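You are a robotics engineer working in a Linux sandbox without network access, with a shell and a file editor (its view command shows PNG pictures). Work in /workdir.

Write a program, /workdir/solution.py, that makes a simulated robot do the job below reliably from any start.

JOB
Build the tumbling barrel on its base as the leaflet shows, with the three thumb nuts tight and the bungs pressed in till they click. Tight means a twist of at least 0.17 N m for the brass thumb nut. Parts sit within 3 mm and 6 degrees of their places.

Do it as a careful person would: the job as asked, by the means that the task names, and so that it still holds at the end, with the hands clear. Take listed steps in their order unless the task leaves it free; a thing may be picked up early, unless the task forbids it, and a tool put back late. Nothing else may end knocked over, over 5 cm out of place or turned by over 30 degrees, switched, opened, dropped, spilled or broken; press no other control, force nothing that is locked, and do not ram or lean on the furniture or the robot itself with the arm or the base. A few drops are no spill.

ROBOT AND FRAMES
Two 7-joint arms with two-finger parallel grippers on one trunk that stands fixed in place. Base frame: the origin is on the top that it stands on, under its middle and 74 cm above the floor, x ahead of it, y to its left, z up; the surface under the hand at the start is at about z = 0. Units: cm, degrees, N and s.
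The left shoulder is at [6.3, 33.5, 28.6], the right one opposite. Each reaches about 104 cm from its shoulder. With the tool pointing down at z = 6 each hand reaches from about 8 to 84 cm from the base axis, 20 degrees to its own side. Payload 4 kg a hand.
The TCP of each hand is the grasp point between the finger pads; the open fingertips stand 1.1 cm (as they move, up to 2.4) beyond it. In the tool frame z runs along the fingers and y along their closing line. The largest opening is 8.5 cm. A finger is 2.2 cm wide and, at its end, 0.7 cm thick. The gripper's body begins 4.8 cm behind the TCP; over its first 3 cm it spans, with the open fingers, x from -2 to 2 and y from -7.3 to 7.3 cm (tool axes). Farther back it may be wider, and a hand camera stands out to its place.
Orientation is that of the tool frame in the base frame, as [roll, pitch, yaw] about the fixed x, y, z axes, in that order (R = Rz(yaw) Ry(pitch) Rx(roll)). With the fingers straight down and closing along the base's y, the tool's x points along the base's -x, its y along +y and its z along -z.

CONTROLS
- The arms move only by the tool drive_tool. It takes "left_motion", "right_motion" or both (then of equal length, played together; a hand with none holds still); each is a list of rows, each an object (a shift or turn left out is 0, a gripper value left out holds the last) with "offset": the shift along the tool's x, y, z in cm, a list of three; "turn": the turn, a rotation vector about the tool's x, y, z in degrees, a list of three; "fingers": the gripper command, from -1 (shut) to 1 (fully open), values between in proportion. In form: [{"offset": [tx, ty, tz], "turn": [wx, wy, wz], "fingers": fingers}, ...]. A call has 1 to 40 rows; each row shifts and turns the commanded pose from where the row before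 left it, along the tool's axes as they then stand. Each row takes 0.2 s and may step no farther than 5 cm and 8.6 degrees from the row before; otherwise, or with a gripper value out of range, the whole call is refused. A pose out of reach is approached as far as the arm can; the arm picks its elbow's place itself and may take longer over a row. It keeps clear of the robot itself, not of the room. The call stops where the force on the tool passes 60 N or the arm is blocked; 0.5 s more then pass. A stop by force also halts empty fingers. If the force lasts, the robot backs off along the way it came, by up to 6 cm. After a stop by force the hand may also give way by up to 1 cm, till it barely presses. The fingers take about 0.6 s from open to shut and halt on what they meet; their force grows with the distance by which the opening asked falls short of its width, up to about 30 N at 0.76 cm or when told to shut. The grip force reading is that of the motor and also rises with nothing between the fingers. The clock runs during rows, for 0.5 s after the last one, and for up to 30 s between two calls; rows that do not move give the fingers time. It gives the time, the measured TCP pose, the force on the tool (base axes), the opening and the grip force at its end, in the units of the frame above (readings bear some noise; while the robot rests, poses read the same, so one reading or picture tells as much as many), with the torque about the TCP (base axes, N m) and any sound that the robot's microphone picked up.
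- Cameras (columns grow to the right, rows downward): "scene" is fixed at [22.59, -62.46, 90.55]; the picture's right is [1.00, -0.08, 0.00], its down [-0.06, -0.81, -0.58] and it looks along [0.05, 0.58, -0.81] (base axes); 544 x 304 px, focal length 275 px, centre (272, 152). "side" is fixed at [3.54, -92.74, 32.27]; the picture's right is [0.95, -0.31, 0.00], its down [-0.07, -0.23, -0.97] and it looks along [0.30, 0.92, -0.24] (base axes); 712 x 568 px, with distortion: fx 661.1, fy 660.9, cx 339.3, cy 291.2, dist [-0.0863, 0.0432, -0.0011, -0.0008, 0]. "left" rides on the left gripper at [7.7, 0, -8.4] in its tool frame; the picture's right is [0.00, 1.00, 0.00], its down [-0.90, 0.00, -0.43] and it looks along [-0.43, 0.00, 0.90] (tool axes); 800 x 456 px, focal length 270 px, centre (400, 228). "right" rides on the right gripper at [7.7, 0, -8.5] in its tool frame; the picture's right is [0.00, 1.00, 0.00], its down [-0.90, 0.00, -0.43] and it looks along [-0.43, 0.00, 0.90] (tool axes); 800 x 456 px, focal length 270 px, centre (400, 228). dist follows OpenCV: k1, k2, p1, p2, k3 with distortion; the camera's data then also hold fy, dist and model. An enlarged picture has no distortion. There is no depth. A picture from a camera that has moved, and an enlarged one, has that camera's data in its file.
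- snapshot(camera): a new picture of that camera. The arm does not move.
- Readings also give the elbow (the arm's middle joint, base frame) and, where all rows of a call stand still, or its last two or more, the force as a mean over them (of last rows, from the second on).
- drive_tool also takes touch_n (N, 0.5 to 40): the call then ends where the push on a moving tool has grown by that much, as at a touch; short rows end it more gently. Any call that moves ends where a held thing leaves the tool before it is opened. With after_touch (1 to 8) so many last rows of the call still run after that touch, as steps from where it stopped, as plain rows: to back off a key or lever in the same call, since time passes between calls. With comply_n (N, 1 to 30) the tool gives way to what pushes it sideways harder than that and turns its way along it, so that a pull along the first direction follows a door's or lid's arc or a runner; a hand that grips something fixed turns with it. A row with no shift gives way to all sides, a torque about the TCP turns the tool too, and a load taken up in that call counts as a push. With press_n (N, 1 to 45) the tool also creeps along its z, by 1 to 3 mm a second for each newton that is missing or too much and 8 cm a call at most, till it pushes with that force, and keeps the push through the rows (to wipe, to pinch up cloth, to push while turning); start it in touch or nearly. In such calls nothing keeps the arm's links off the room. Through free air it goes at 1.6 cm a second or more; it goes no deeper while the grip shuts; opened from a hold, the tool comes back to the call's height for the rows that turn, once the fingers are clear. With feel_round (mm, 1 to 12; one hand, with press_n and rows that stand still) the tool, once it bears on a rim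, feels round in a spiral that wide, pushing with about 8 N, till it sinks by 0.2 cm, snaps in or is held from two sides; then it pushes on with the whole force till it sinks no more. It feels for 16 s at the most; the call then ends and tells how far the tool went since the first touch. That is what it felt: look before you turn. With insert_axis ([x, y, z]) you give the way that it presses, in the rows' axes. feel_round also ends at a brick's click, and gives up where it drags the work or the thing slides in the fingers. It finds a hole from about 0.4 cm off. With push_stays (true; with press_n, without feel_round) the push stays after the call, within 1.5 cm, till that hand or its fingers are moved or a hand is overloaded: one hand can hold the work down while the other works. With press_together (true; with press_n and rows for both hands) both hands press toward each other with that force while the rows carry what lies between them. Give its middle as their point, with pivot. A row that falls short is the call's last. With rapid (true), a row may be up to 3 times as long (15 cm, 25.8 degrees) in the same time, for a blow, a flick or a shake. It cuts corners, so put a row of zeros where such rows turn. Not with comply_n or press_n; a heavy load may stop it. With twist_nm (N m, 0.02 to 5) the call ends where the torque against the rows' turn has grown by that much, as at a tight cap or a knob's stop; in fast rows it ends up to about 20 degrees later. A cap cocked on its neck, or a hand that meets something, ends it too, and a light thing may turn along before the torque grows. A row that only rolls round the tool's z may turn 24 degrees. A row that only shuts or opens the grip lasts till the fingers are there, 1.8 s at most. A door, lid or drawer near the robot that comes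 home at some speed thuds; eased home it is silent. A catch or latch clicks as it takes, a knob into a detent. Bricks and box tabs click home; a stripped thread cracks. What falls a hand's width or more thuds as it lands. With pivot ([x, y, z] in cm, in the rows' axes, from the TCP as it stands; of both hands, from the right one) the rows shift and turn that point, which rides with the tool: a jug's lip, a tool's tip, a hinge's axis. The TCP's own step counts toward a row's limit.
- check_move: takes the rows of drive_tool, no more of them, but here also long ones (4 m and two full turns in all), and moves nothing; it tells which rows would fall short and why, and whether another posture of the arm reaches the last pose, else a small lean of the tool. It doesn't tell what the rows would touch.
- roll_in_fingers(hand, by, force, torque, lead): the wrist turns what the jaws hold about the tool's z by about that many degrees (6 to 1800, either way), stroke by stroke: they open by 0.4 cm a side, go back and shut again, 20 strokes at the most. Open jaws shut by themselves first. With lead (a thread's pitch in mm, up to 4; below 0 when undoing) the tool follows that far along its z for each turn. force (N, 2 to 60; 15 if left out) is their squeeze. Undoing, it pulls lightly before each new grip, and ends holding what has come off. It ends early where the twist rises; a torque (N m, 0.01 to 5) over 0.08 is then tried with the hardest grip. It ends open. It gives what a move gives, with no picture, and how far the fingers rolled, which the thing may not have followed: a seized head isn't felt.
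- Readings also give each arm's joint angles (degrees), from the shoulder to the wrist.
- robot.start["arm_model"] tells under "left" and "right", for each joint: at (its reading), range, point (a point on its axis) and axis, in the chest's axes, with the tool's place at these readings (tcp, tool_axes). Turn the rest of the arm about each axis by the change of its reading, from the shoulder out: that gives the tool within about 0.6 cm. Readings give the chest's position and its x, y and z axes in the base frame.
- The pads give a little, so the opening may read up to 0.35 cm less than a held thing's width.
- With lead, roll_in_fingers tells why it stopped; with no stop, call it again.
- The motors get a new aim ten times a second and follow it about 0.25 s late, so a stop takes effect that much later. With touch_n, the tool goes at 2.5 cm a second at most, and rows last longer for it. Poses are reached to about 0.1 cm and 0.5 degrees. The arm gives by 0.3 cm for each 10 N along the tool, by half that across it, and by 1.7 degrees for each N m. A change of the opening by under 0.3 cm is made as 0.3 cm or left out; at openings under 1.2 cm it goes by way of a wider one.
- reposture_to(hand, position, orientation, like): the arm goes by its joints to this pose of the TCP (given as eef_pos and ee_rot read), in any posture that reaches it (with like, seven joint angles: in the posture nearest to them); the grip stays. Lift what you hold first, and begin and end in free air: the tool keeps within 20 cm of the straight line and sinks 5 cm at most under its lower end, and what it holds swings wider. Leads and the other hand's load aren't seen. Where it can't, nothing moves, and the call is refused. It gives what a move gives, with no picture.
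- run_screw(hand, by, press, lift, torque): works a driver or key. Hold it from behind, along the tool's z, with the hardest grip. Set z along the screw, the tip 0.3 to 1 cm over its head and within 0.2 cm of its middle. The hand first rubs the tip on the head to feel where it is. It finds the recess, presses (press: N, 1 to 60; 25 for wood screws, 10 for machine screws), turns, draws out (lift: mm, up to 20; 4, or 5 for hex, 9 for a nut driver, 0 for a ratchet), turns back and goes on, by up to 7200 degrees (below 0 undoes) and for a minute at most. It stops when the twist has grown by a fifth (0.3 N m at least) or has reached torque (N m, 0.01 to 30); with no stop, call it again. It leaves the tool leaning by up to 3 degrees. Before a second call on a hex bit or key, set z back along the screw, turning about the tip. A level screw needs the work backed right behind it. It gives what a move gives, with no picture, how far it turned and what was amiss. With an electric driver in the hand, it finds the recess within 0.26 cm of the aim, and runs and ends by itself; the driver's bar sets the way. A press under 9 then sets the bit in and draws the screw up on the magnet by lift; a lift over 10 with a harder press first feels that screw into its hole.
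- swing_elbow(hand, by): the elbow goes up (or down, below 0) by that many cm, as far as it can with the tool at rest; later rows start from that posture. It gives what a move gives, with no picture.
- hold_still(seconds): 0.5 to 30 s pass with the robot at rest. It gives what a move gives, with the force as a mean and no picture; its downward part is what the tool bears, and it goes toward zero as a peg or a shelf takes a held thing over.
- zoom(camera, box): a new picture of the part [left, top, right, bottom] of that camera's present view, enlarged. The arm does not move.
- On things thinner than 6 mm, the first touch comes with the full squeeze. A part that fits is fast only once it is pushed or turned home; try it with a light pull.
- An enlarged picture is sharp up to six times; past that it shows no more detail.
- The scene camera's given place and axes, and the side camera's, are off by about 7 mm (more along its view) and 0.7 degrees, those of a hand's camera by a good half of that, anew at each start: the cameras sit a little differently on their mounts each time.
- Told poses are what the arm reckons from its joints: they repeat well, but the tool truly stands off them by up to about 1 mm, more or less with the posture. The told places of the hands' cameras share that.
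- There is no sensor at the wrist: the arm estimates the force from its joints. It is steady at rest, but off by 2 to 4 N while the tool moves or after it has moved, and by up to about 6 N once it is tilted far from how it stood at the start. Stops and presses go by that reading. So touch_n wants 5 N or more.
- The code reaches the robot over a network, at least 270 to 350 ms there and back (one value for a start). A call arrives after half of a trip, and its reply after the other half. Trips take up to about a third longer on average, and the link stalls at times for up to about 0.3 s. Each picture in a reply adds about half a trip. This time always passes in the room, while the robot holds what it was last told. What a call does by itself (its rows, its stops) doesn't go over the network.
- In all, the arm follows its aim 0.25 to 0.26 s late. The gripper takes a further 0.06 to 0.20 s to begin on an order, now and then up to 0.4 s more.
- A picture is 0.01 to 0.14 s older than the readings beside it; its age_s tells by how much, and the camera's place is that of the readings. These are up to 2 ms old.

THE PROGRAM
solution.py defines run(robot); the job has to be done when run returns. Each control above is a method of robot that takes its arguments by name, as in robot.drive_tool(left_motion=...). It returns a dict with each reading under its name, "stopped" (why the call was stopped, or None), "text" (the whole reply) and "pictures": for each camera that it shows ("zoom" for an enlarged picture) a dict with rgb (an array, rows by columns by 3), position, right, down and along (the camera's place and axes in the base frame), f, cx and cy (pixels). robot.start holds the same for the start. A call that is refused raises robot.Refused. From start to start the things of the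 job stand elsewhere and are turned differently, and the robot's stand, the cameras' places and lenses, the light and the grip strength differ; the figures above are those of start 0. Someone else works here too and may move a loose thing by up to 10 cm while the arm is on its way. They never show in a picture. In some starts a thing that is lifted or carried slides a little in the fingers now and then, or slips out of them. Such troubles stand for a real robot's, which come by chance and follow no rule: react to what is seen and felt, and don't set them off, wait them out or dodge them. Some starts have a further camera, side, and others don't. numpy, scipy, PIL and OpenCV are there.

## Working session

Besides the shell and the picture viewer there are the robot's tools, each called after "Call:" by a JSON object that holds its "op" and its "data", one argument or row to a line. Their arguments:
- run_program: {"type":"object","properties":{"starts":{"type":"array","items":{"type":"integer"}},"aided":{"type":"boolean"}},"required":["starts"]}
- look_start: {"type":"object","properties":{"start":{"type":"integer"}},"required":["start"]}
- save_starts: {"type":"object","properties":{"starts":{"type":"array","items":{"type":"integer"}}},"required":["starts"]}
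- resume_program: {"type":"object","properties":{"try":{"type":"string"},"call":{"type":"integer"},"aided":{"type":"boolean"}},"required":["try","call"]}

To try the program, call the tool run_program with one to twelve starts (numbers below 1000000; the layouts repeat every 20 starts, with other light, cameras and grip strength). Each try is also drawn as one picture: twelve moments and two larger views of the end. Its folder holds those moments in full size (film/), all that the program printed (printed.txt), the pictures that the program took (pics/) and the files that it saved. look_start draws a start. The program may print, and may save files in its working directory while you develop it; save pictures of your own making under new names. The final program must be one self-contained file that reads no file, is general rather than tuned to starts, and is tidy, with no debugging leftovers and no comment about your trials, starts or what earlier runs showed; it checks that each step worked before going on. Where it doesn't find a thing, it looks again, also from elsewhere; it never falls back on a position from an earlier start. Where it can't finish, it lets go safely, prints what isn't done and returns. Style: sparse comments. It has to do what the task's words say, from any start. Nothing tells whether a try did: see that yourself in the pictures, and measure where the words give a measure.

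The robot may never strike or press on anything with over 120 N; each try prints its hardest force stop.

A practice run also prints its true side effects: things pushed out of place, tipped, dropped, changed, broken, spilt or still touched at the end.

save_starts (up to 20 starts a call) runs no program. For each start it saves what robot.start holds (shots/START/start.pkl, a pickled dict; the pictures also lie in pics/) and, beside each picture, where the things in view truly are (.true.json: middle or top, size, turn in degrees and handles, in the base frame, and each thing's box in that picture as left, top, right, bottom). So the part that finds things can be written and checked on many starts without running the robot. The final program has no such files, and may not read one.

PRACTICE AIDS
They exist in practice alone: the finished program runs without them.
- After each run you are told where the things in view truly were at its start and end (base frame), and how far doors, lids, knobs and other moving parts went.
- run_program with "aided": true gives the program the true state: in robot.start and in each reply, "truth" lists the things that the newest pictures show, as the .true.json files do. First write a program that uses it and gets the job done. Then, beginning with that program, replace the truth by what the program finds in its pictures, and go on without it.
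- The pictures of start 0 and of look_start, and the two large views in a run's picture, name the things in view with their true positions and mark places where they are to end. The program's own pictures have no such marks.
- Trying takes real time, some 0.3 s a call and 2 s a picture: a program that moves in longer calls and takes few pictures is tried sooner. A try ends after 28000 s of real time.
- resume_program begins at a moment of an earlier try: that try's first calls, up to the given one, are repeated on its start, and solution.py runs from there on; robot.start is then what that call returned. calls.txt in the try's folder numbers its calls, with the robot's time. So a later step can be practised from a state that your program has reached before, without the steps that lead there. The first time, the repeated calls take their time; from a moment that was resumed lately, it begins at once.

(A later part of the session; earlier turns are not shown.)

View /workdir/tmp/a.png

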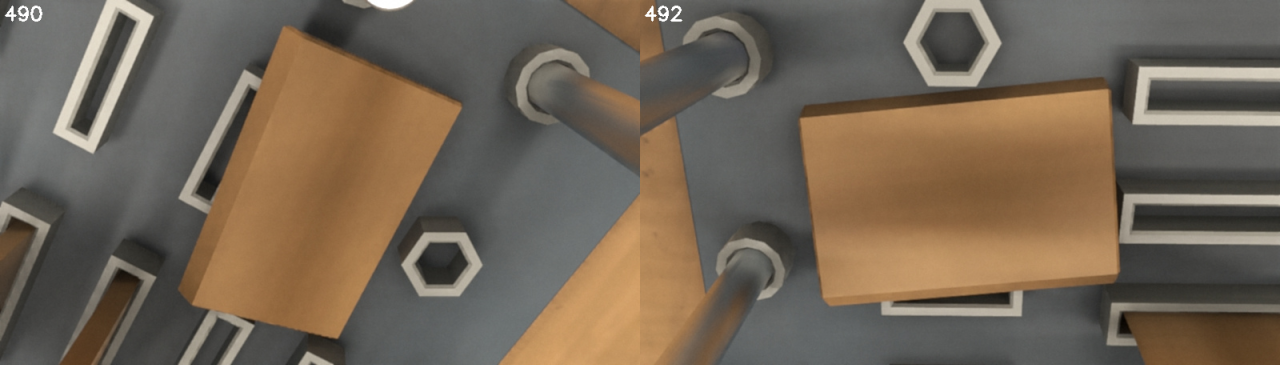

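```bash
cd /workdir && wc -l dev/src/*.py && cat mk.sh && cat dev/src/a_math.py dev/src/b_arm.py
```

```text
  108 dev/src/a_math.py
  193 dev/src/b_arm.py
  280 dev/src/c_shapes.py
  364 dev/src/d_view.py
  798 dev/src/e_job.py
 1743 total
#!/bin/bash
cd /workdir
cat dev/src/*.py "$@" > solution.py && python3 -m py_compile solution.py && wc -l solution.py
"""Builds the tumbling barrel on its base. Units: cm, degrees, N."""
from contextlib import suppress
from functools import cached_property, lru_cache
from itertools import combinations, islice, product

import cv2
import numpy as np
from scipy.ndimage import gaussian_filter1d
from scipy.optimize import least_squares
from scipy.spatial.transform import Rotation

UP = np.array([0.0, 0.0, 1.0])


class Trouble(Exception):
    """The job can't go on."""


class Setback(Exception):
    """A step went wrong and may be tried again."""


# ---------------------------------------------------------------- poses (4 x 4)

def shift(x=0.0, y=0.0, z=0.0):
    T = np.eye(4)
    T[:3, 3] = x, y, z
    return T


def turn(vector):
    T = np.eye(4)
    T[:3, :3] = cv2.Rodrigues(np.radians(np.asarray(vector, float)))[0]
    return T


def rx(angle):
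    return turn([angle, 0, 0])


def ry(angle):
    return turn([0, angle, 0])


def rz(angle):
    return turn([0, 0, angle])


def many(shifts, turns):
    poses = np.tile(np.eye(4), (len(shifts), 1, 1))
    poses[:, :3, 3], poses[:, :3, :3] = shifts, Rotation.from_rotvec(np.radians(turns)).as_matrix()
    return poses


def inverse(T):
    return np.linalg.inv(T)


def apply(T, points):
    return np.asarray(points) @ T[:3, :3].T + T[:3, 3]


def rotation(T):
    return np.degrees(Rotation.from_matrix(T[:3, :3]).as_rotvec())


def placed(point, T):
    T = T.copy()
    T[:3, 3] = point
    return T


def raised(T, z):
    return placed([T[0, 3], T[1, 3], z], T)


def wrap(angle):
    return (angle + 180) % 360 - 180


def unit(angle):
    return np.array([np.cos(np.radians(angle)), np.sin(np.radians(angle)), 0.0])


def heading(vector):
    return np.degrees(np.arctan2(vector[1], vector[0]))


def norm(vector):
    return np.linalg.norm(vector, axis=-1)


def apart(A, B):
    return norm(A[:2, 3] - B[:2, 3])


def lean(T):
    return np.degrees(np.arccos(np.clip(T[2, 2], -1, 1)))


def along(axis):
    """A turn that takes z to the axis and leaves y level."""
    return rz(heading(axis)) @ ry(np.degrees(np.arccos(np.clip(axis[2] / norm(axis), -1, 1))))


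def down(yaw, pitch=0.0):
    """Fingers down, the camera's side toward yaw; pitch swings the fingers to that side."""
    return rz(yaw) @ rx(180) @ ry(pitch)


# ---------------------------------------------------------------- arms

MOUNT = shift(7.70, 0, -8.485) @ rz(90) @ rx(-25.5)
FOCAL, CENTRE = 270.5, np.array([400.0, 228.0])
TIP = 2.43
WIDE = 8.5


def tip(opening):
    """How far the fingertips stand beyond the TCP."""
    return min(TIP, (5.68 ** 2 - (opening / 2 - 0.55) ** 2) ** 0.5 - 3.2)


class Arm:
    def __init__(self, robot, name):
        self.robot, self.name = robot, name
        self.error, self.wood, self.load, self.holds, self.dropped = np.eye(4), None, None, [], None
        self.read_model(robot.start['arm_model'][name], np.array(robot.start['chest position']))
        self.read(robot.start)
        self.aim, self.first_view = self.T, View(self, robot.start['pictures'][name])
        outward = 55 * np.sign(self.shoulder[1])
        self.home = shift(*(self.shoulder + 44 * unit(outward) + 7 * UP)) @ down(outward)

    def read_model(self, model, chest):
        """Straightens the told arm to get its shoulder, link lengths and joint senses."""
        T, axes, points = np.eye(4), [], []
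        for axis, point, angle in zip(np.array(model['axis']), np.array(model['point']), model['at']):
            axes.append(T[:3, :3] @ axis)
            points.append(apply(T, point) + chest)
            T = T @ shift(*point) @ turn(-angle * axis / norm(axis)) @ shift(*-point)
        self.sense = np.sign([axis[1 if i % 2 else 2] for i, axis in enumerate(axes)])
        self.flange = np.eye(4)
        self.flange[:3, :3] = np.round(T[:3, :3] @ np.array(model['tool_axes']).T)
        self.shoulder = np.array([points[0][0], points[0][1], points[1][2]])
        self.links = np.diff([points[1][2], points[3][2], points[5][2], (apply(T, model['tcp']) + chest)[2]])
        self.limit = np.array(model['range'])[:, 1]

    def joints(self, T):
        """Joint angles for a tool pose with the elbow up, or None."""
        upper, fore, hand = self.links
        wrist = T[:3, 3] - hand * T[:3, 2] - self.shoulder
        span = norm(wrist)
        bend = (span ** 2 - upper ** 2 - fore ** 2) / (2 * upper * fore)
        if abs(bend) >= 1:
            return None
        q1, q4 = heading(wrist), np.degrees(np.arccos(bend))
        q2 = np.degrees(np.arccos(wrist[2] / span) - np.arccos((span ** 2 + upper ** 2 - fore ** 2) / (2 * span * upper)))
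        rest = (rz(q1) @ ry(q2 + q4)).T @ T @ self.flange.T
        q5, q6 = heading(rest[:, 2]), lean(rest)
        q7 = heading(((rz(q5) @ ry(q6)).T @ rest)[:, 0])
        return np.array([q1, q2, 0, q4, q5, q6, q7]) * self.sense

    def strain(self, T):
        """How awkward a tool pose is; infinite out of reach or with the wrist at the other arm."""
        q = self.joints(T)
        if q is None or min(q[3], abs(q[5])) < 12 or np.any(abs(q[:6]) > self.limit[:6] - [30, 5, 0, 2.5, 65, 4]):
            return np.inf
        if norm((T[:3, 3] - self.links[2] * T[:3, 2] - self.shoulder * [1, -1, 1])[:2]) < 14:
            return np.inf
        return ((max(0, abs(q[6]) - 80) / 40) ** 2 + max(0, q[3] - 137) / 4 + (max(0, 50 - q[3]) / 12) ** 2
                + (q[4] / 70) ** 2 + max(0, 25 - abs(q[5])) / 6)

    def read(self, reply):
        self.reply = reply
        self.T = shift(*reply[self.name + '_eef_pos'])
        self.T[:3, :3] = Rotation.from_euler('xyz', reply[self.name + '_ee_rot'], degrees=True).as_matrix()
        self.q = np.array(reply[self.name + '_joint angles'])
        self.opening, self.force = reply[self.name + '_opening'], np.array(reply[self.name + '_ft_force'])

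    def drive(self, way, opening=None, step=4.8, **options):
        """Leads the commanded pose through the poses of way; False if it was stopped."""
        rows, last, free = [], self.aim, True
        for T in way:
            move = inverse(last) @ T
            count = int(max(1, np.ceil(norm(move[:3, 3]) / step), np.ceil(norm(rotation(move)) / 8.4)))
            spin = rotation(move) / count
            rows += [{'offset': (turn(-i * spin)[:3, :3] @ move[:3, 3] / count).tolist(), 'turn': spin.tolist()}
                     for i in range(count)]
            last = T
        if opening is not None:
            rows[0]['fingers'] = float(np.clip(opening / 4.26 - 1, -1, 1))
        while rows and free:
            self.read(self.robot.drive_tool(**{self.name + '_motion': rows[:40]}, **options))
            rows, free = rows[40:], not self.reply['stopped'] and 'out of reach' not in self.reply['text']
        if 'as far along as the tool got' in self.reply['text']:
            trail = np.linspace([self.aim, *way[:-1]], way, 600).reshape(-1, 4, 4)
            self.aim = trail[np.argmin(norm(trail[:, :3, 3] - self.T[:3, 3]))]
        else:
            self.aim = last if free else self.T
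        self.feel_load()
        return free

    def feel_load(self):
        if self.load and ('left the tool' in self.reply['text'] or self.opening < 0.25):
            self.dropped, self.load = self.held(), None
            raise Setback('it slipped out of the fingers')

    def held(self, view=None):
        """The load in the base frame, now or when the view was taken."""
        return Thing(self.load.kind, (view.tool if view else self.T) @ self.load.T)

    def arrived(self, T, within=0.22):
        miss = inverse(self.T) @ T
        return norm(miss[:3, 3]) < within and norm(rotation(miss)) < 4 * within

    def go(self, *way, **options):
        """A move through free air."""
        free = self.drive(way, **options)
        if free and not self.arrived(way[-1]):
            self.aim = self.T
            free = self.drive(way[-1:]) and self.arrived(way[-1], 0.6)
        if not free:
            raise Setback('the arm was held up')

    def step(self, T, view, **options):
        """From where the view was taken to T: up before sideways, sideways before down."""
        T = T @ inverse(view.tool) @ self.aim
        corner = raised(T, self.aim[2, 3]) if T[2, 3] < self.aim[2, 3] else raised(self.aim, T[2, 3])
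        return self.drive([corner, T], step=0.5, **options)

    def grip(self, opening):
        self.drive([self.aim], opening=opening)

    def wiggle(self, radius):
        """Presses down while the hand goes round in a small circle."""
        middle = self.aim
        self.drive([shift(*(radius * unit(angle))) @ middle for angle in range(0, 720, 45)] + [middle],
                   press_n=12, insert_axis=(-middle[2, :3]).tolist())
        self.aim = raised(middle, self.T[2, 3])

    def feel_in(self, force):
        self.drive([self.aim] * 8, press_n=force, feel_round=3)
        self.aim = self.T

    def roll(self, angle):
        """Screws on the nut between the fingers; True once it is tight."""
        self.read(self.robot.roll_in_fingers(hand=self.name, by=angle, force=15, torque=0.25, lead=1.0))
        self.aim = self.T
        if self.opening < 1:
            self.dropped = Thing(NUT, self.T)
            raise Setback('it fell off the rod')
        return 'rose to the torque' in self.reply['text']

    def polar(self, T):
        """Azimuth and radius round the shoulder, height, wrist turn and lean of a tool pose."""
        radial = T[:3, 3] - self.shoulder
        local = rz(-heading(radial)) @ placed([0, 0, 0], T)
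        axis = np.cross(-UP, local[:3, 2])
        tilt = axis / max(norm(axis), 1e-9) * (180 - lean(local))
        return np.r_[heading(radial), norm(radial[:2]), T[2, 3], heading((turn(-tilt) @ local)[:, 0]), tilt]

    def way(self, T, height, bulge=0):
        """From above the hand to above T, round the shoulder and without winding the wrist past its end."""
        first, last = (self.polar(raised(end, max(height, end[2, 3]))) for end in (self.aim, T))
        wound = -self.q[6] * self.sense[6]
        first[3] = wound + wrap(first[3] - wound)
        change = last - first
        count = int(max(norm([np.radians(change[0]) * max(first[1], last[1]), abs(change[1]) + 3 * abs(bulge), change[2]]) / 4.5,
                        norm([abs(change[0] + change[3]), *change[4:]]) / 7.8)) + 2
        steps = np.linspace(first, last, count)
        steps[:, 1] += bulge * np.sin(np.linspace(0, np.pi, count))
        return [raised(shift(*(self.shoulder + radius * unit(azimuth))), z) @ rz(azimuth) @ turn(tilt) @ down(wrist)
                for azimuth, radius, z, wrist, *tilt in steps]

    def lowered(self, T, floor):
        """The pose, or the first one under it and over floor that is in reach."""
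        poses = (raised(T, z) for z in np.arange(T[2, 3], floor, -2))
        return next((P for P in poses if self.strain(P) < np.inf), T)

    def twisted(self):
        q = self.joints(self.T)
        return q is not None and max(abs(wrap(self.q - q))[[0, 2, 6]]) > 40

    def reposture(self):
        T = self.aim
        with suppress(self.robot.Refused):
            self.read(self.robot.reposture_to(
                hand=self.name, position=T[:3, 3].tolist(), like=self.joints(self.T).tolist(),
                orientation=Rotation.from_matrix(T[:3, :3]).as_euler('xyz', degrees=True).tolist()))
        self.aim = T if self.arrived(T) else self.T

    def picture(self, points=None):
        """The whole view, or one enlarged to show the points."""
        if points is None:
            return View(self, self.robot.snapshot(camera=self.name)['pictures'][self.name])
        seen = apply(inverse(self.T @ MOUNT @ self.error), points)
        pixels = np.clip(CENTRE + FOCAL * seen[:, :2] / np.maximum(seen[:, 2:], 1e-3), 0, 2 * CENTRE)
        half = CENTRE * np.clip(np.max((np.ptp(pixels, axis=0) / 2 + 10) / CENTRE), 1 / 5, 1)
        middle = np.clip((pixels.min(0) + pixels.max(0)) / 2, half, 2 * CENTRE - half)
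        box = np.clip(np.r_[middle - half, middle + half], 0, np.r_[2 * CENTRE, 2 * CENTRE])
        return View(self, self.robot.zoom(camera=self.name, box=box.tolist())['pictures']['zoom'])
```

```bash
cd /workdir && cat dev/src/c_shapes.py dev/src/d_view.py
```

```text
# ---------------------------------------------------------------- shapes

def polygon(apothem, sides=36, first=0.0, at=(0, 0, 0)):
    reach = apothem / np.cos(np.pi / sides)
    return np.array([at + reach * unit(first + 360 * (i + 0.5) / sides) for i in range(sides)])[:, :2]


def oblong(x0, x1, y0, y1):
    return [(x0, y0), (x1, y0), (x1, y1), (x0, y1)]


def edge(a, b, face, other, sharp=True):
    """Samples of an edge: point, direction, the normals of both faces, and whether it shows face-on too."""
    a, b = np.array(a, float), np.array(b, float)
    count = 8 if sharp else int(norm(b - a)) + 2
    return [np.r_[a + (b - a) * (i + 0.5) / count, (b - a) / norm(b - a), face, other, sharp] for i in range(count)]


def ring(radius, z, face=UP, at=(0, 0, 0), upright=True):
    return [np.r_[at + radius * unit(angle) + z * UP, unit(angle + 90), face, unit(angle) if upright else face, True]
            for angle in np.arange(0, 360, 15 if radius < 3 else 5)]


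def hole(radius, z, at=(0, 0, 0), face=UP):
    return ring(radius, z, face, at, upright=False)


def wall(a, b):
    """Where a black wall of the base, facing to the right of a-b, meets the bright floor."""
    face = np.cross(b - a, UP) / norm(b - a)
    return edge(a + 0.8 * UP, b + 0.8 * UP, face, face) + edge(a + 2.2 * UP, b + 2.2 * UP, face, UP, False) * 2


class Solid:
    """An upright convex prism."""

    def __init__(self, outline, low, high):
        self.outline, self.low, self.high = np.array(outline, float), low, high
        sides = np.roll(self.outline, -1, 0) - self.outline
        normals = sides[:, ::-1] * [1, -1] / norm(sides)[:, None]
        self.normals = np.r_[np.c_[normals, np.zeros(len(normals))], [UP, -UP]]
        self.depths = np.r_[np.sum(normals * self.outline, 1), high, -low]
        self.corners = np.array([[*corner, z] for z in (low, high) for corner in self.outline])

    def beyond(self, points):
        return points @ self.normals.T - self.depths

    def edges(self):
        (low, high), faces, found = np.split(self.corners, 2), self.normals[:-2], []
        for i in range(len(faces)):
            found += edge(low[i], high[i], faces[i - 1], faces[i], len(faces) < 9)
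            if len(faces) < 9:
                found += edge(low[i - 1], low[i], faces[i - 1], -UP) + edge(high[i - 1], high[i], faces[i - 1], UP)
        return found


class Cylinder(Solid):
    def __init__(self, radius, low, high, at=(0, 0, 0)):
        super().__init__(polygon(radius, at=at), low, high)
        self.rims = ring(radius, low, -UP, at) + ring(radius, high, UP, at)

    def edges(self):
        return super().edges() + self.rims


class Kind:
    """A sort of thing, standing on its origin.

    To mount a part, the fingertips take it at the height level, where it is width wide. It meets its seat entry above
    its place. holds are the yaws and widths at which a fallen one can be pinched, and stations the heights.
    hues bounds its red-green and green-blue against the bench's."""

    def __init__(self, name, solids, width=0.0, level=0.0, entry=1.4, symmetry=360, yaws=(0,), holds=None, stations=None,
                 hues=None, marks=(), plain=False):
        self.name, self.solids, self.width, self.level, self.entry = name, solids, width, level, entry
        self.turns, self.yaws, self.hues, self.holds = range(0, 360, symmetry), yaws, hues, holds or {0: width}
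        self.corners = np.concatenate([solid.corners for solid in solids])
        self.height, self.radius = self.corners[:, 2].max(), norm(self.corners[:, :2]).max()
        self.stations, self.long = stations or np.linspace(1.3, self.height - 1.3, 5), self.height > 9
        self.edges = np.array([*marks, *([] if plain else sum((solid.edges() for solid in solids), []))])

    def grasp(self, yaw, pitch):
        cos, sin, _ = unit(pitch)
        return shift(z=self.level + cos + 0.8 * abs(sin)) @ down(yaw, pitch) @ shift(z=1 - tip(self.width))

    def righted(self, G, width):
        """The hand's pose on a part after it has shut at the pose G; thin parts turn their faces to the pads."""
        if width > 1:
            return G
        swing = Rotation.align_vectors([[0, np.sign(G[1, 1]), 0]], [G[:3, 1]])[0].as_rotvec(degrees=True)
        return placed(apply(G, 1.4 * UP) * [1, 0, 1], turn(swing) @ G) @ shift(z=-1.4)

    def rests(self, G):
        """The cost and the pose of each way in which a hand at the pose G on a part can put it down.
        A squat part rights itself from a small lean."""
        for roll in (0,) if self is PLATE else (0, 180, 90, -90) if self.long else (0, 13, -13, 26, -26, 90, -90):
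            rest = ry(roll) @ rz(90 - heading(G[:, 1]))
            if (pitch := 180 - lean(rest @ G)) < 80:
                yield (abs(roll) % 180 / 18) ** 2 + (pitch / 38) ** 2, raised(rest, -apply(rest, self.corners)[:, 2].min())


@lru_cache(256)
def shadow(kind, pose):
    """A box round a thing, and the planes that bound each of its solids together with the room under it."""
    T, hulls = np.reshape(pose, (4, 4)), []
    for solid in kind.solids:
        normals = solid.normals @ T[:3, :3].T
        depths, upper = solid.depths + normals @ T[:3, 3], normals[:, 2] > 0.02
        rim = Solid(cv2.convexHull(np.float32(apply(T, solid.corners)[:, :2].round(2)))[:, 0], 0, 0)
        hulls.append((np.r_[normals[upper], rim.normals[:-2]], np.r_[depths[upper], rim.depths[:-2]]))
    corners = apply(T, kind.corners)
    return (corners.min(0) - [3, 3, np.inf], corners.max(0) + 3), hulls


class Thing:
    def __init__(self, kind, T):
        self.kind, self.T, self.doubted = kind, T, False

    def at(self, height=0.5):
        return apply(self.T, height * self.kind.height * UP)

    def corners(self):
        return apply(self.T, self.kind.corners)

    def square_up(self):
        """Of the poses that look the same, takes the handiest."""
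        if self.kind.long and lean(self.T) > 90:
            self.T = self.T @ shift(z=self.kind.height) @ ry(180)
        if len(self.kind.turns) > 6:
            self.T = placed(self.T[:3, 3], along(self.T[:3, 2]))

    def is_prone(self):
        """A stave on its wide face: the pads slide off its bevels unless they reach below them."""
        return self.kind is STAVE and self.T[2, 1] < -0.7

    def is_at(self, T):
        return (norm(self.at() - Thing(self.kind, T).at()) < 0.45
                and any(norm(rotation(inverse(T @ rz(a)) @ self.T)) < 10 for a in self.kind.turns))

    def distance(self, points):
        """From the points to the thing, counting all that lies under it as solid."""
        (low, high), hulls = shadow(self.kind, tuple(self.T.ravel()))
        points = np.asarray(points)
        points = points[np.all((points > low) & (points < high), 1)]
        return min((points @ normals.T - depths).max(1).min(initial=3.0) for normals, depths in hulls) if len(points) else 3.0

    def holds(self, points):
        local = apply(inverse(self.T), points)
        return np.any([solid.beyond(local).max(1) < 0 for solid in self.kind.solids], 0)

    def cuts(self, eye, points):
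        """The share of each line from the eye to a point that lies before the thing."""
        local, shares = apply(inverse(self.T), np.r_[[eye], points]), np.ones(len(points))
        for solid in self.kind.solids:
            depths = solid.beyond(local) + 0.02
            start, end = depths[0], depths[1:]
            open_ = ~((start > 0) & (end > 0)).any(1)
            crossing = start / (start - end[open_] + 1e-12)
            into, out = np.where(start > 0, crossing, 0).max(1), np.where(end[open_] > 0, crossing, 1).min(1)
            shares[open_] = np.minimum(shares[open_], np.where(into < out, into, 1))
        return shares

    def hides(self, eye, points):
        return self.cuts(eye, points) < 1


def base_kind():
    solids, marks = [Cylinder(9.7, 0, 0.8), Solid(polygon(1.13, 6, 30), 0.8, 2.2)], ring(9.7, 0.8)
    for angle in range(0, 360, 60):
        out, side = unit(angle), unit(angle + 90)
        solids.append(Solid([(r * out + s * r * side / 3 ** 0.5)[:2] for r, s in ((4.77, -1), (6.5, -1), (6.5, 1), (4.77, 1))], 0.8, 2.2))
        marks += wall(6.5 * out - 3.5 * side, 6.5 * out + 3.5 * side) + wall(4.77 * out + 1.9 * side, 4.77 * out - 1.9 * side)
    for angle in THIRDS:
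        out, side = -unit(angle), 0.58 * unit(angle - 90)
        solids += [Solid([(r * out + s * side)[:2] for r, s in ((1, -1), (5.2, -1), (5.2, 1), (1, 1))], 0.8, 2.2),
                   Cylinder(0.6, 0.8, 12.4, -8.5 * out)]
        marks += wall(1.6 * out - side, 4.6 * out - side) + wall(4.6 * out + side, 1.6 * out + side)
        marks += hole(0.22, 12.4, -8.5 * out)[::3]
    return Kind('base', solids, symmetry=120, marks=marks, plain=True)


def leaflet_lines():
    """The rim of the sloping leaflet and the rules between its rows; y is up."""
    up, face, side = unit(60), unit(150), UP
    lines = [(s * up + z * side, s * up + (z + 14) * side) for s in (0.5, 9.8, 18.8, 31) for z in (-21, -7, 7)]
    lines += [(s * up + z * side, (s + 7.5) * up + z * side) for s in (1, 8.5, 16, 23.5) for z in (-21, 21)]
    return sum((edge(a, b, face, face) for a, b in lines), [])


def pad_lines(side):
    """The rim of a pad of the open gripper, in the tool frame."""
    rim = [(-0.96, 0, -3.5), (-0.96, 0, -0.6), (-0.78, 0, -0.18), (-0.36, 0, 0), (0.64, 0, 0), (1.12, 0, -0.25), (1.12, 0.7, -0.25)]
    rim, face = (np.array(rim) + [0, 4.26, tip(WIDE) - 0.05]) * [1, side, 1], [0, -side, 0]
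    return sum((edge(a, b, face, face)[::1 if norm(b - a) > 0.65 else 3] for a, b in zip(rim, rim[1:])), [])


THIRDS = (90, 210, 330)
GREY, BLUE, WOOD = ((-0.6, -0.75), (-0.04, -0.09)), ((-3, -3), (-0.15, -0.44)), ((-0.14, -0.2), (0.15, 0.2))
AXLE = Kind('axle', [Solid(polygon(0.8, 6, 30), 0.15, 13.85), Solid(polygon(0.65, 6, 30), 0, 14)], 1.6, 8.5, symmetry=60,
            holds={0: 1.6, 30: 1.72}, hues=GREY)
VANE = Kind('vane', [Solid(oblong(-2, 2, -0.25, 0.25), 0.03, 9.8)], 0.5, 6.0, symmetry=180, holds={0: 0.5, 90: 4.0}, hues=BLUE)
STAVE = Kind('stave', [Solid([(-2.94, -0.4), (2.94, -0.4), (3.4, 0.4), (-3.4, 0.4)], 0, 10)], 0.8, 8.5, yaws=(0, 180),
             holds={0: 0.8, 90: 6.7, 180: 0.8, 270: 6.7}, hues=WOOD)
TUBE = Kind('tube', [Cylinder(0.7, 0.03, 10)], 1.4, 5.2, 11.6, 15, hues=GREY)
PLATE = Kind('plate', [Solid(polygon(6.45, 6), 0, 0.8), Cylinder(9.7, 0.8, 1.6), Cylinder(1.7, 1.6, 3.8)],
             3.4, 1.75, 4.8, 120, range(90, 210, 15), dict.fromkeys(range(0, 120, 30), 3.4), [3.0], ((-2, -0.3), (-0.33, 0.3)),
             sum((hole(0.45, 1.6, 8.5 * unit(angle)) + hole(1.05, 1.6, 3.6 * unit(angle)) for angle in THIRDS), []))
NUT = Kind('nut', [Cylinder(0.7, 0, 0.45), Cylinder(1.25, 0.45, 1.5)], 2.5, 0.5, 0.8, 15, stations=[0.95, 1.35],
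           hues=((-0.25, 0.3), (0.2, 3)), marks=hole(0.4, 1.5) + hole(0.4, 0, face=-UP))
BUNG = Kind('bung', [Cylinder(0.88, 0, 0.2), Cylinder(1.05, 0.2, 0.7), Cylinder(1.34, 0.7, 0.97), Cylinder(0.78, 0.97, 2.36)],
            1.6, 1.18, 0.7, 15, holds={0: 2.7}, stations=[0.9, 1.35], hues=((0.22, 0), (2, 3)))
BASE = base_kind()
ROD = Kind('rod', [Cylinder(0.3, 9, 12.3), Cylinder(0.22, 12.3, 12.4)])
LEAFLET = Kind('leaflet', [Solid([(0, 0), (19.5, 0), (15.6, 27)], -21, 21)], plain=True, marks=leaflet_lines())
STRIP = Kind('strip', [Solid(oblong(8.7, 13, -38.7, -12), 0, 0.4)], plain=True)
WALL = Kind('wall', [Solid(oblong(37.8, 60, -130, 130), 0, 90)], plain=True)
NEXT_BENCH = Kind('next bench', [Solid(oblong(-22, 38, -30, 30), 0, 14), Solid(oblong(13, 38, -24, 24), 0, 28)], plain=True)
PADS = Kind('pads', [Solid(oblong(-1, 1, -5, 5), -9, -8)], plain=True, marks=pad_lines(1) + pad_lines(-1))
COLUMN = Kind('column', [Cylinder(4.8, 0, 36)])
BENCH = (-41, -59), (37, 47)

# Where the parts stand in the rack, and where they go on the base.
STOCK = ([(AXLE, shift(7.5, 9.5, 0.6) @ rz(90))] + [(VANE, shift(x, 9.5, 0.6) @ rz(90)) for x in (-1, -5.5, -10)]
         + [(STAVE, shift(x, 0, 0.6) @ rz(-90)) for x in (10, 6, 2, -2, -6, -10)]
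         + [(TUBE, shift(x, 16.4, 0.6)) for x in (7, 0, -7)])
STEPS = [(AXLE, [shift(z=0.8)]),
         (VANE, [rz(angle) @ shift(3.24, 0, 0.8) for angle in (30, 150, 270)]),
         (STAVE, [rz(angle - 90) @ shift(0, 5.6, 0.8) for angle in (0, 60, 120)]),
         (STAVE, [rz(angle - 90) @ shift(0, 5.6, 0.8) for angle in (180, 240, 300)]),
         (TUBE, [rz(angle) @ shift(8.5, 0, 0.8) for angle in THIRDS]),
         (PLATE, [shift(z=10.0)]),
         (NUT, [rz(angle) @ shift(8.5, 0, 11.6) for angle in THIRDS]),
         (BUNG, [rz(angle) @ shift(3.6, 0, 10.9) for angle in THIRDS])]


def holder(kind, T):
    x, y = abs(kind.corners[:, :2]).max(0) + 0.48
    return Solid(apply(T, np.c_[oblong(-x, x, -y, y), np.zeros(4)])[:, :2], 0.6, 2.1)


RACK = Kind('rack', [Solid(oblong(-12.7, 12.7, -4.8, 18.8), 0, 0.6)] + [holder(kind, T) for kind, T in STOCK])
STOCKED = Kind('stocked rack', RACK.solids + [Solid(apply(T, np.c_[kind.solids[0].outline, 0 * kind.solids[0].outline[:, 0]])[:, :2],
                                                    0.6, 0.6 + kind.height) for kind, T in STOCK], plain=True,
               marks=RACK.solids[0].edges() + [np.r_[apply(T, row[:3]), (row[3:12].reshape(3, 3) @ T[:3, :3].T).ravel(), row[12]]
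                                               for kind, T in STOCK for row in kind.edges[::2] if row[2] > 2.2])
BASE_TOPS = np.r_[BASE.edges[BASE.edges[:, 2] == 2.2][::2], hole(9.7, 0.8)[::2]]
RACK_TOPS = STOCKED.edges[abs(STOCKED.edges[:, 2] - 10.5) < 0.15]


def skin(x0, x1, y0, y1, zs, pitch=0.95):
    """Points round an oblong at each of the heights zs."""
    xs, ys = (np.linspace(a, b, int((b - a) / pitch) + 2) for a, b in ((x0, x1), (y0, y1)))
    return [(x, y, z) for x, y, z in product(xs, ys, zs) if x in (x0, x1) or y in (y0, y1) or len(zs) > 1 and z == zs[0]]


@lru_cache(64)
def hand_points(opening):
    """Points on the skin of the gripper, its camera and the wrist, in the tool frame; the fingers may yet close a little."""
    h, end, points = opening / 2, tip(max(opening - 1.2, 0)), []
    # Across a finger: z, half its breadth, its inner and its outer side.
    cuts = np.array([(-8.3, 1.95, 3, 6.4 + h / 4), (-6.4, 1.35, 3, 6.4 + h / 4), (end - 4.5, 1.35, h, h + 3.2),
                     (end - 2.7, 1.1, h, h + 1.35), (end - 0.7, 1.1, h, h + 1.35), (end - 0.4, 1.1, h, h + 0.7), (end, 0.75, h, h + 0.7)])
    for z in np.r_[cuts[-2:, 0], np.arange(end - 0.7, -8.3, -0.8)]:
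        x, inner, outer = (np.interp(z, cuts[:, 0], column) for column in cuts.T[1:])
        points += skin(-x, x, inner, outer, [z]) + skin(-x, x, -outer, -inner, [z])
    for x0, x1, y, z0, z1 in ((-1.95, 1.95, 4, -4.8, -7.5), (-3.75, 3.75, 3.75, -7.5, -13), (-5.5, -3.75, 2.5, -8.3, -10),
                              (3.75, 9.9, 1.4, -8, -12.5), (3, 7.9, 4.7, -14, -15)):
        points += skin(x0, x1, -y, y, np.arange(z0, z1, -0.95))
    points += [4.6 * unit(angle + 9 * z) - z * UP for z in range(13, 35) for angle in range(0, 360, 15 if z < 19 else 60)]
< truncated lines 272-382 >
... WAYS / (2 * np.pi)

    @cached_property
    def gaps(self):
        on, way = self.contours
        return np.array([cv2.distanceTransform(np.uint8(~on | (abs((way - i + WAYS / 2) % WAYS - WAYS / 2) > 1.1)), cv2.DIST_L2, 3)
                         for i in range(WAYS)])

    @cached_property
    def strokes(self):
        """The rays through both ends of each straight edge."""
        found = [cv2.HoughLinesP(np.uint8(gaps == 0), 1, np.radians(0.5), 20, minLineLength=30, maxLineGap=5) for gaps in self.gaps]
        return self.rays(np.concatenate([lines.reshape(-1, 2, 2) for lines in found if lines is not None]))

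    def gap(self, pixels, normals):
        """How far the pixels are from an edge that runs their way."""
        way = np.round(np.arctan2(normals[..., 1], normals[..., 0]) * WAYS / np.pi).astype(int) % WAYS
        column, row = (np.clip(pixels[..., i] + 0.5, 0, self.size[i] - 1).astype(int) for i in (0, 1))
        return self.gaps[way, row, column]

    def nearest_edge(self, pixels, normals, slack):
        """The signed distance to the edge near each pixel, and how clear it is (0 to 1)."""
        steps = np.arange(-12, 12.1, 0.5)
        grid = (pixels[:, None, None] + normals[:, None, None] * steps[:, None, None]
                + normals[:, None, None, ::-1] * [1, -1] * np.arange(-2, 3)[:, None]).astype(np.float32)
        tones = cv2.remap(self.tone, grid.reshape(len(pixels), -1, 2), None, cv2.INTER_LINEAR, borderMode=cv2.BORDER_REPLICATE)
        slope = 2 * norm(gaussian_filter1d(tones.reshape(*grid.shape[:3], 3).mean(2), 2, 1, order=1))
        before, here, after = slope[:, :-2], slope[:, 1:-1], slope[:, 2:]
        clear = np.where((here > before) & (here >= after), here ** 2 / (here ** 2 + 0.025 ** 2), 0)
        best = np.arange(len(pixels)), np.argmax(clear * here ** 0.3 * np.exp(-(steps[1:-1] / slack[:, None]) ** 2 / 8), 1)
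        bend = np.minimum(before[best] - 2 * here[best] + after[best], -1e-6)
        return steps[1:-1][best[1]] + np.clip(0.25 * (before[best] - after[best]) / bend, -1, 1), clear[best]


def moves(points, pivot):
    """How the points shift with each cm and degree that the frame pivot moves: 6 x n x 3."""
    axes = pivot[:3, :3].T[:, None]
    return np.r_[axes + 0 * points, np.radians(np.cross(axes, points - pivot[:3, 3]))]


def moved(T, pivot, by):
    return pivot @ shift(*by[:3]) @ turn(by[3:]) @ inverse(pivot) @ T


def roam(thing, views, spread, others, pivot):
    """A random search, ever narrower, for the move that lays a thing's edges on those in the views."""
    random, tracks = np.random.default_rng(0), []
    for view in views:
        points, directions = view.outline(thing, others)
        points = apply(thing.T, points)
        pixels, normals = view.across(points, directions @ thing.T[:3, :3].T)
        flow = (view.project(points + 0.01 * moves(points, pivot) * spread[:, None, None]) - pixels) * 100
        tracks.append((view, pixels, normals, flow))
    reach = np.median(np.concatenate([norm(norm(flow).T) for *_, flow in tracks] + [[1]]))
    trials = random.uniform(-1, 1, (2500, 6))
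    for width in np.geomspace(0.25, min(0.06, 0.7 / reach), 7):
        score = sum(np.sum(1 / (1 + (view.gap(pixels + np.tensordot(trials, flow, 1), normals) / (1.2 + 0.4 * width * reach)) ** 2), 1)
                    for view, pixels, normals, flow in tracks) * (1 - 0.02 * np.sum(trials ** 2, 1))
        best = trials[np.argsort(-score)[:40]]
        trials = np.repeat(best, 15, 0) + random.normal(0, 1, (600, 6)) * random.uniform(0.2, 1, (600, 1)) * width
        trials = np.r_[best, trials + 0.6 * (random.permutation(trials) - random.permutation(trials)) * (random.random((600, 1)) < 0.4)]
        trials = np.clip(trials, -1.2, 1.2)
    return best[0] * spread


def fit(thing, views, spread, others=(), pivot=None):
    """The pose, within spread (cm and degrees in the frame pivot), at which a thing's edges meet those
    in the views, and the share of them that do."""
    pivot, spread = placed(thing.at(), thing.T) if pivot is None else pivot, np.array(spread, float)
    others = [other for other in others if other is not thing]
    by, share = roam(thing, views, spread, others, pivot), 0.0
    for turn_ in range(6):
        T = moved(thing.T, pivot, by)
        if turn_ % 3 == 0:
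            outlines = [(view, *view.outline(Thing(thing.kind, T), others)) for view in views]
        rows = []
        for view, points, directions in outlines:
            if len(points):
                points = apply(T, points)
                pixels, normals = view.across(points, directions @ T[:3, :3].T)
                slack = np.hypot(0.7, 0.025 * view.f / norm(points - view.eye))
                miss, clear = view.nearest_edge(pixels, normals, slack)
                slopes = np.sum((view.project(points + 0.01 * moves(points, pivot)) - pixels) * normals, 2).T * 100
                rows.append(np.c_[slopes * spread / slack[:, None], miss / slack, clear])
        if sum(map(len, rows)) < 15:
            return thing.T, 0.0
        slopes, miss, clear = np.split(np.concatenate(rows), [6, 7], 1)
        weight = clear / (1 + (miss / 1.5) ** 2) ** 2
        by = by + spread * np.linalg.solve(slopes.T @ (weight * slopes) + 4 * np.eye(6), (slopes.T @ (weight * miss))[:, 0] - 4 * by / spread)
        share = weight.mean()
    return moved(thing.T, pivot, by), share


def ranked_fits(kind, guesses, views, others, pivot=None):
    """The fits from guesses (pose, spread, handicap) and their shares of edges met, the best first."""
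    fits = []
    for T, spread, handicap in guesses:
        T, share = fit(Thing(kind, T), views, spread, others, pivot)
        sunk = max(0, -0.25 - apply(T, kind.corners)[:, 2].min())
        fits.append((T, share, share - handicap - 3 * sunk))
    return [found[:2] for found in sorted(fits, key=lambda found: -found[2])]


def best_fit(*clues):
    return next(iter(ranked_fits(*clues)), (None, 0.0))


def sweep(tops, views, yaws, corner=(5, -100), cells=(140, 320), pitch=0.5):
    """Lays edges that all lie at one height all over a grid. Gives how well they meet those in the views and their pose, best first."""
    grid, pad = np.dstack([*(np.reshape(corner, (2, 1, 1)) + pitch * np.indices(cells)), np.full(cells, tops[:, 2].mean())]), 70
    met, seen = np.zeros((WAYS, *cells), np.float32), np.full(cells, 0.3)
    for view in views:
        shown = view.shows(grid.reshape(-1, 3)).reshape(cells)
        slack = 1.4 * pitch * view.f / norm(grid[shown] - view.eye)
        seen += shown
        for way in range(WAYS):
            met[way, shown] += np.exp(-(view.gap(*view.across(grid[shown], unit(way * 180 / WAYS))) / slack) ** 2)
    met = np.pad((met - 0.7 * met.mean(0)) / seen, ((0, 0), (pad, pad), (pad, pad))).astype(np.float32)
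    scores = []
    for yaw in yaws:
        spots = np.round(apply(rz(yaw), tops[:, :3])[:, :2] / pitch).astype(int) + pad
        ways = np.round((heading(tops[:, 3:6].T) + yaw) * WAYS / 180).astype(int) % WAYS
        scores.append(sum(met[way, i:i + cells[0], j:j + cells[1]] for way, (i, j) in zip(ways, spots)) / len(tops))
    best, which = np.max(scores, 0), np.argmax(scores, 0)
    for i, j in sorted(np.argwhere(best == cv2.dilate(best, np.ones((9, 9)))), key=lambda cell: -best[tuple(cell)]):
        yield best[i, j], shift(*grid[i, j, :2]) @ rz(yaws[which[i, j]])


def crossing(kind, views, near):
    """Where the rays through the kind's patches meet that pass closest to a point; None without two of them."""
    rows = []
    for view in views:
        offs = [np.eye(3) - np.outer(ray, ray) for ray in (view.rays(pixel) for pixel, _ in view.patches(kind))]
        off = min(offs, key=lambda off: norm(off @ (near - view.eye)), default=None)
        if offs and norm(off @ (near - view.eye)) < kind.radius + 2:
            rows.append(np.c_[off, off @ view.eye])
    if len(rows) > 1:
        return np.linalg.lstsq(*np.hsplit(np.concatenate(rows), [3]), rcond=None)[0][:, 0]


def edges_met(view, points, directions, slack):
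    """How well the view bears out each edge sample in space, and whether the sample is bare."""
    bare = view.bare(points)
    return bare * np.exp(-(view.gap(*view.across(points, directions)) * norm(points - view.eye) / view.f / slack) ** 2), bare


def stray_lines(kind, views, things):
    """The ends of straight edges in space that the views agree on, beside the kind's colour and on none of the things."""
    lines = []
    for one, other in combinations(views, 2):
        planes = np.cross(*other.strokes.transpose(1, 0, 2))
        ends = one.eye + (planes @ (other.eye - one.eye) / (one.strokes @ planes.T + 1e-12))[..., None] * one.strokes[:, :, None]
        ends = ends.transpose(0, 2, 1, 3)
        sights = ends.mean(2) - other.eye
        between = np.sum(np.cross(other.strokes[:, 0], sights) * np.cross(sights, other.strokes[:, 1]), 2) > 0
        spans, heights = norm(ends[:, :, 1] - ends[:, :, 0]), ends[..., 2]
        lines.append(ends[between & (spans > 2.5) & (spans < 1.1 * kind.height) & (heights.min(2) > 0.15) & (heights.max(2) < 17)])
    lines = np.concatenate(lines)
    points, spans = np.linspace(lines[:, 0], lines[:, 1], 9), lines[:, 1] - lines[:, 0]
    met, shown, found = 0, 0, []
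    for view in views:
        here, bare = edges_met(view, points, spans + 0 * points, 0.15)
        side = np.cross(spans, points - view.eye)
        side *= 0.3 / norm(side)[..., None]
        met += np.sum(here * np.where(view.tinted(kind, points + side) | view.tinted(kind, points - side), 1, 0.4), 0)
        shown += bare.sum(0)
    for i in np.argsort((15 - met) / np.maximum(shown, 27) * norm(spans) ** 0.5)[:600]:
        if (len(found) < 40 and all(norm(points[4, i] - line.mean(0)) > 0.5 for line in found)
                and any(all(thing.distance([point]) > 0.25 for thing in things) for point in points[1::3, i])):
            found.append(lines[i])
    return found


def stray_points(kind, views, near):
    """Points in space that have the kind's colour wherever they are bare."""
    points = near * [1, 1, 0] + np.random.default_rng(0).uniform((-25, -25, 0), (25, 25, 13), (400000, 3))
    votes = sum(view.bare(points) * np.where(view.tinted(kind, points), 1, -9) for view in views)
    return points[votes > 1]


def likeness(kind, poses, views, slack):
    """For many poses of a kind's middle, how well the views bear out its edges and its colour."""
    edges, met, shown = kind.edges[::len(kind.edges) // 70 | 1].copy(), 0, 0
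    edges[:, 2] -= kind.height / 2
    for view in views:
        eyes = np.einsum('mji,mj->mi', poses[:, :3, :3], view.eye - poses[:, :3, 3])
        one, other = (eyes @ edges[:, i:i + 3].T > np.sum(edges[:, i:i + 3] * edges[:, :3], 1) for i in (6, 9))
        pose, sample = np.nonzero((one != other) | (one & (edges[:, 12] > 0)))
        arms, directions = (np.einsum('kij,kj->ki', poses[pose, :3, :3], edges[sample, i:i + 3]) for i in (0, 3))
        here, bare = edges_met(view, poses[pose, :3, 3] + arms, directions, slack)
        tinted = view.tinted(kind, poses[pose, :3, 3] + 0.7 * arms)
        met += np.bincount(pose, here * (0.4 + 0.6 * tinted) + 0.4 * bare * tinted, len(poses))
        shown += np.bincount(pose, bare, len(poses))
    return met / (shown + 30)


def hone(kind, poses, views, slacks):
    """A random search from many poses of a kind's middle: the best likeness and the pose of the part there."""
    random = np.random.default_rng(0)
    for slack in slacks:
        score = likeness(kind, poses, views, slack)
        best = poses[np.argsort(-score)[:10]]
        poses = np.r_[best, np.repeat(best, 15, 0) @ many(*random.normal(0, slack, (2, 150, 3)) * [[[0.5, 0.5, 0.8]], [[5, 5, 15]]])]
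    return score.max(), best[0] @ shift(z=-kind.height / 2)


def scatter(kind, points, views):
    """Searches for a part that lies anyhow at some of the points."""
    random = np.random.default_rng(0)
    for _ in range(8 if len(points) else 0):
        poses = many(random.choice(points, 1200), Rotation.from_quat(random.normal(size=(1200, 4))).as_rotvec(degrees=True))
        yield hone(kind, poses, views, np.geomspace(1.3, 0.2, 10))


def pick_out(kind, views, near, things):
    """Searches for a long part by its colour or along stray lines."""
    if kind is VANE:
        yield from scatter(kind, stray_points(kind, views, near), views)
    random, corners = np.random.default_rng(0), kind.solids[0].corners - kind.height / 2 * UP
    for (a, b), axis in product(stray_lines(kind, views, things), (2, 0)):
        if (play := np.ptp(corners[:, axis]) - norm(b - a)) > -0.5 or axis == 2:
            offsets, spins = -random.choice(corners, 300), random.uniform(0, 360, (300, 1)) * UP
            offsets[:, axis] = random.uniform(-0.5, 0.5, 300) * play
            poses = placed((a + b) / 2, along(b - a)) @ many(0 * offsets, spins) @ ry(45 * axis - 90) @ many(offsets, 0 * spins)
            yield hone(kind, poses, views, (0.5, 0.35, 0.2))


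def standing(kind, views, near):
    """Searches for a part that stands upright, by its top."""
    for foot in (0, 0.7):
        tops = kind.edges[(kind.edges[:, 2] == kind.height) & (kind.edges[:, 5] == 0)] + foot * np.eye(13)[2]
        found = sweep(tops, views, range(0, kind.turns.step, 15), near[:2] - 15, (200, 200), 0.15)
        yield from (raised(T, foot) for score, T in islice(found, 8) if score > 0.4)


def calibrate(arm, views, base, others):
    """Finds how the camera truly sits on the hand, and the base, from views of the base and of the open fingers.
    Returns whether the views agree."""
    marks, seen = np.array([[*corner, 1.5] for corner in polygon(6, 6)]), []
    for view in views:
        T, _ = max((fit(Thing(BASE, raised(base.T, z)), [view], (1.8, 1.8, 0.7, 0.6, 0.6, 5), others, base.T) for z in (0, -1.1, 1.1)),
                   key=lambda found: found[1])
        T, share = fit(Thing(BASE, T), [view], (0.1, 0.1, 0.3, 1, 1, 0.5), others, T)
        if share > 0.52:
            seen.append((view, view.project(apply(T, marks))))
    if len(seen) < 4:
        return False
    first, tips = arm.first_view, [(0, y, tip(WIDE)) for y in (-4.26, 4.26)]
    first.fingers = []
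    T, share = fit(Thing(PADS, first.tool), [first], (1.2, 1.2, 1.7, 0.1, 0.1, 1), pivot=first.tool)
    pads, weight = first.project(apply(T, tips)), 2 * (share > 0.65)

    def poses(x):
        return shift(*x[:3]) @ turn(x[3:6]), base.T @ shift(*x[6:8]) @ rz(x[8])

    def misses(x):
        error, T = poses(x)
        return np.r_[x / 4, weight * (first.project(apply(first.tool, tips), first.told @ error) - pads).ravel(),
                     np.ravel([view.project(apply(T, marks), view.told @ error) - pixels for view, pixels in seen])]

    found = least_squares(misses, np.zeros(9), loss='soft_l1')
    arm.error, base.T = poses(found.x)
    return np.abs(found.fun[9:]).mean() < 1.2
```

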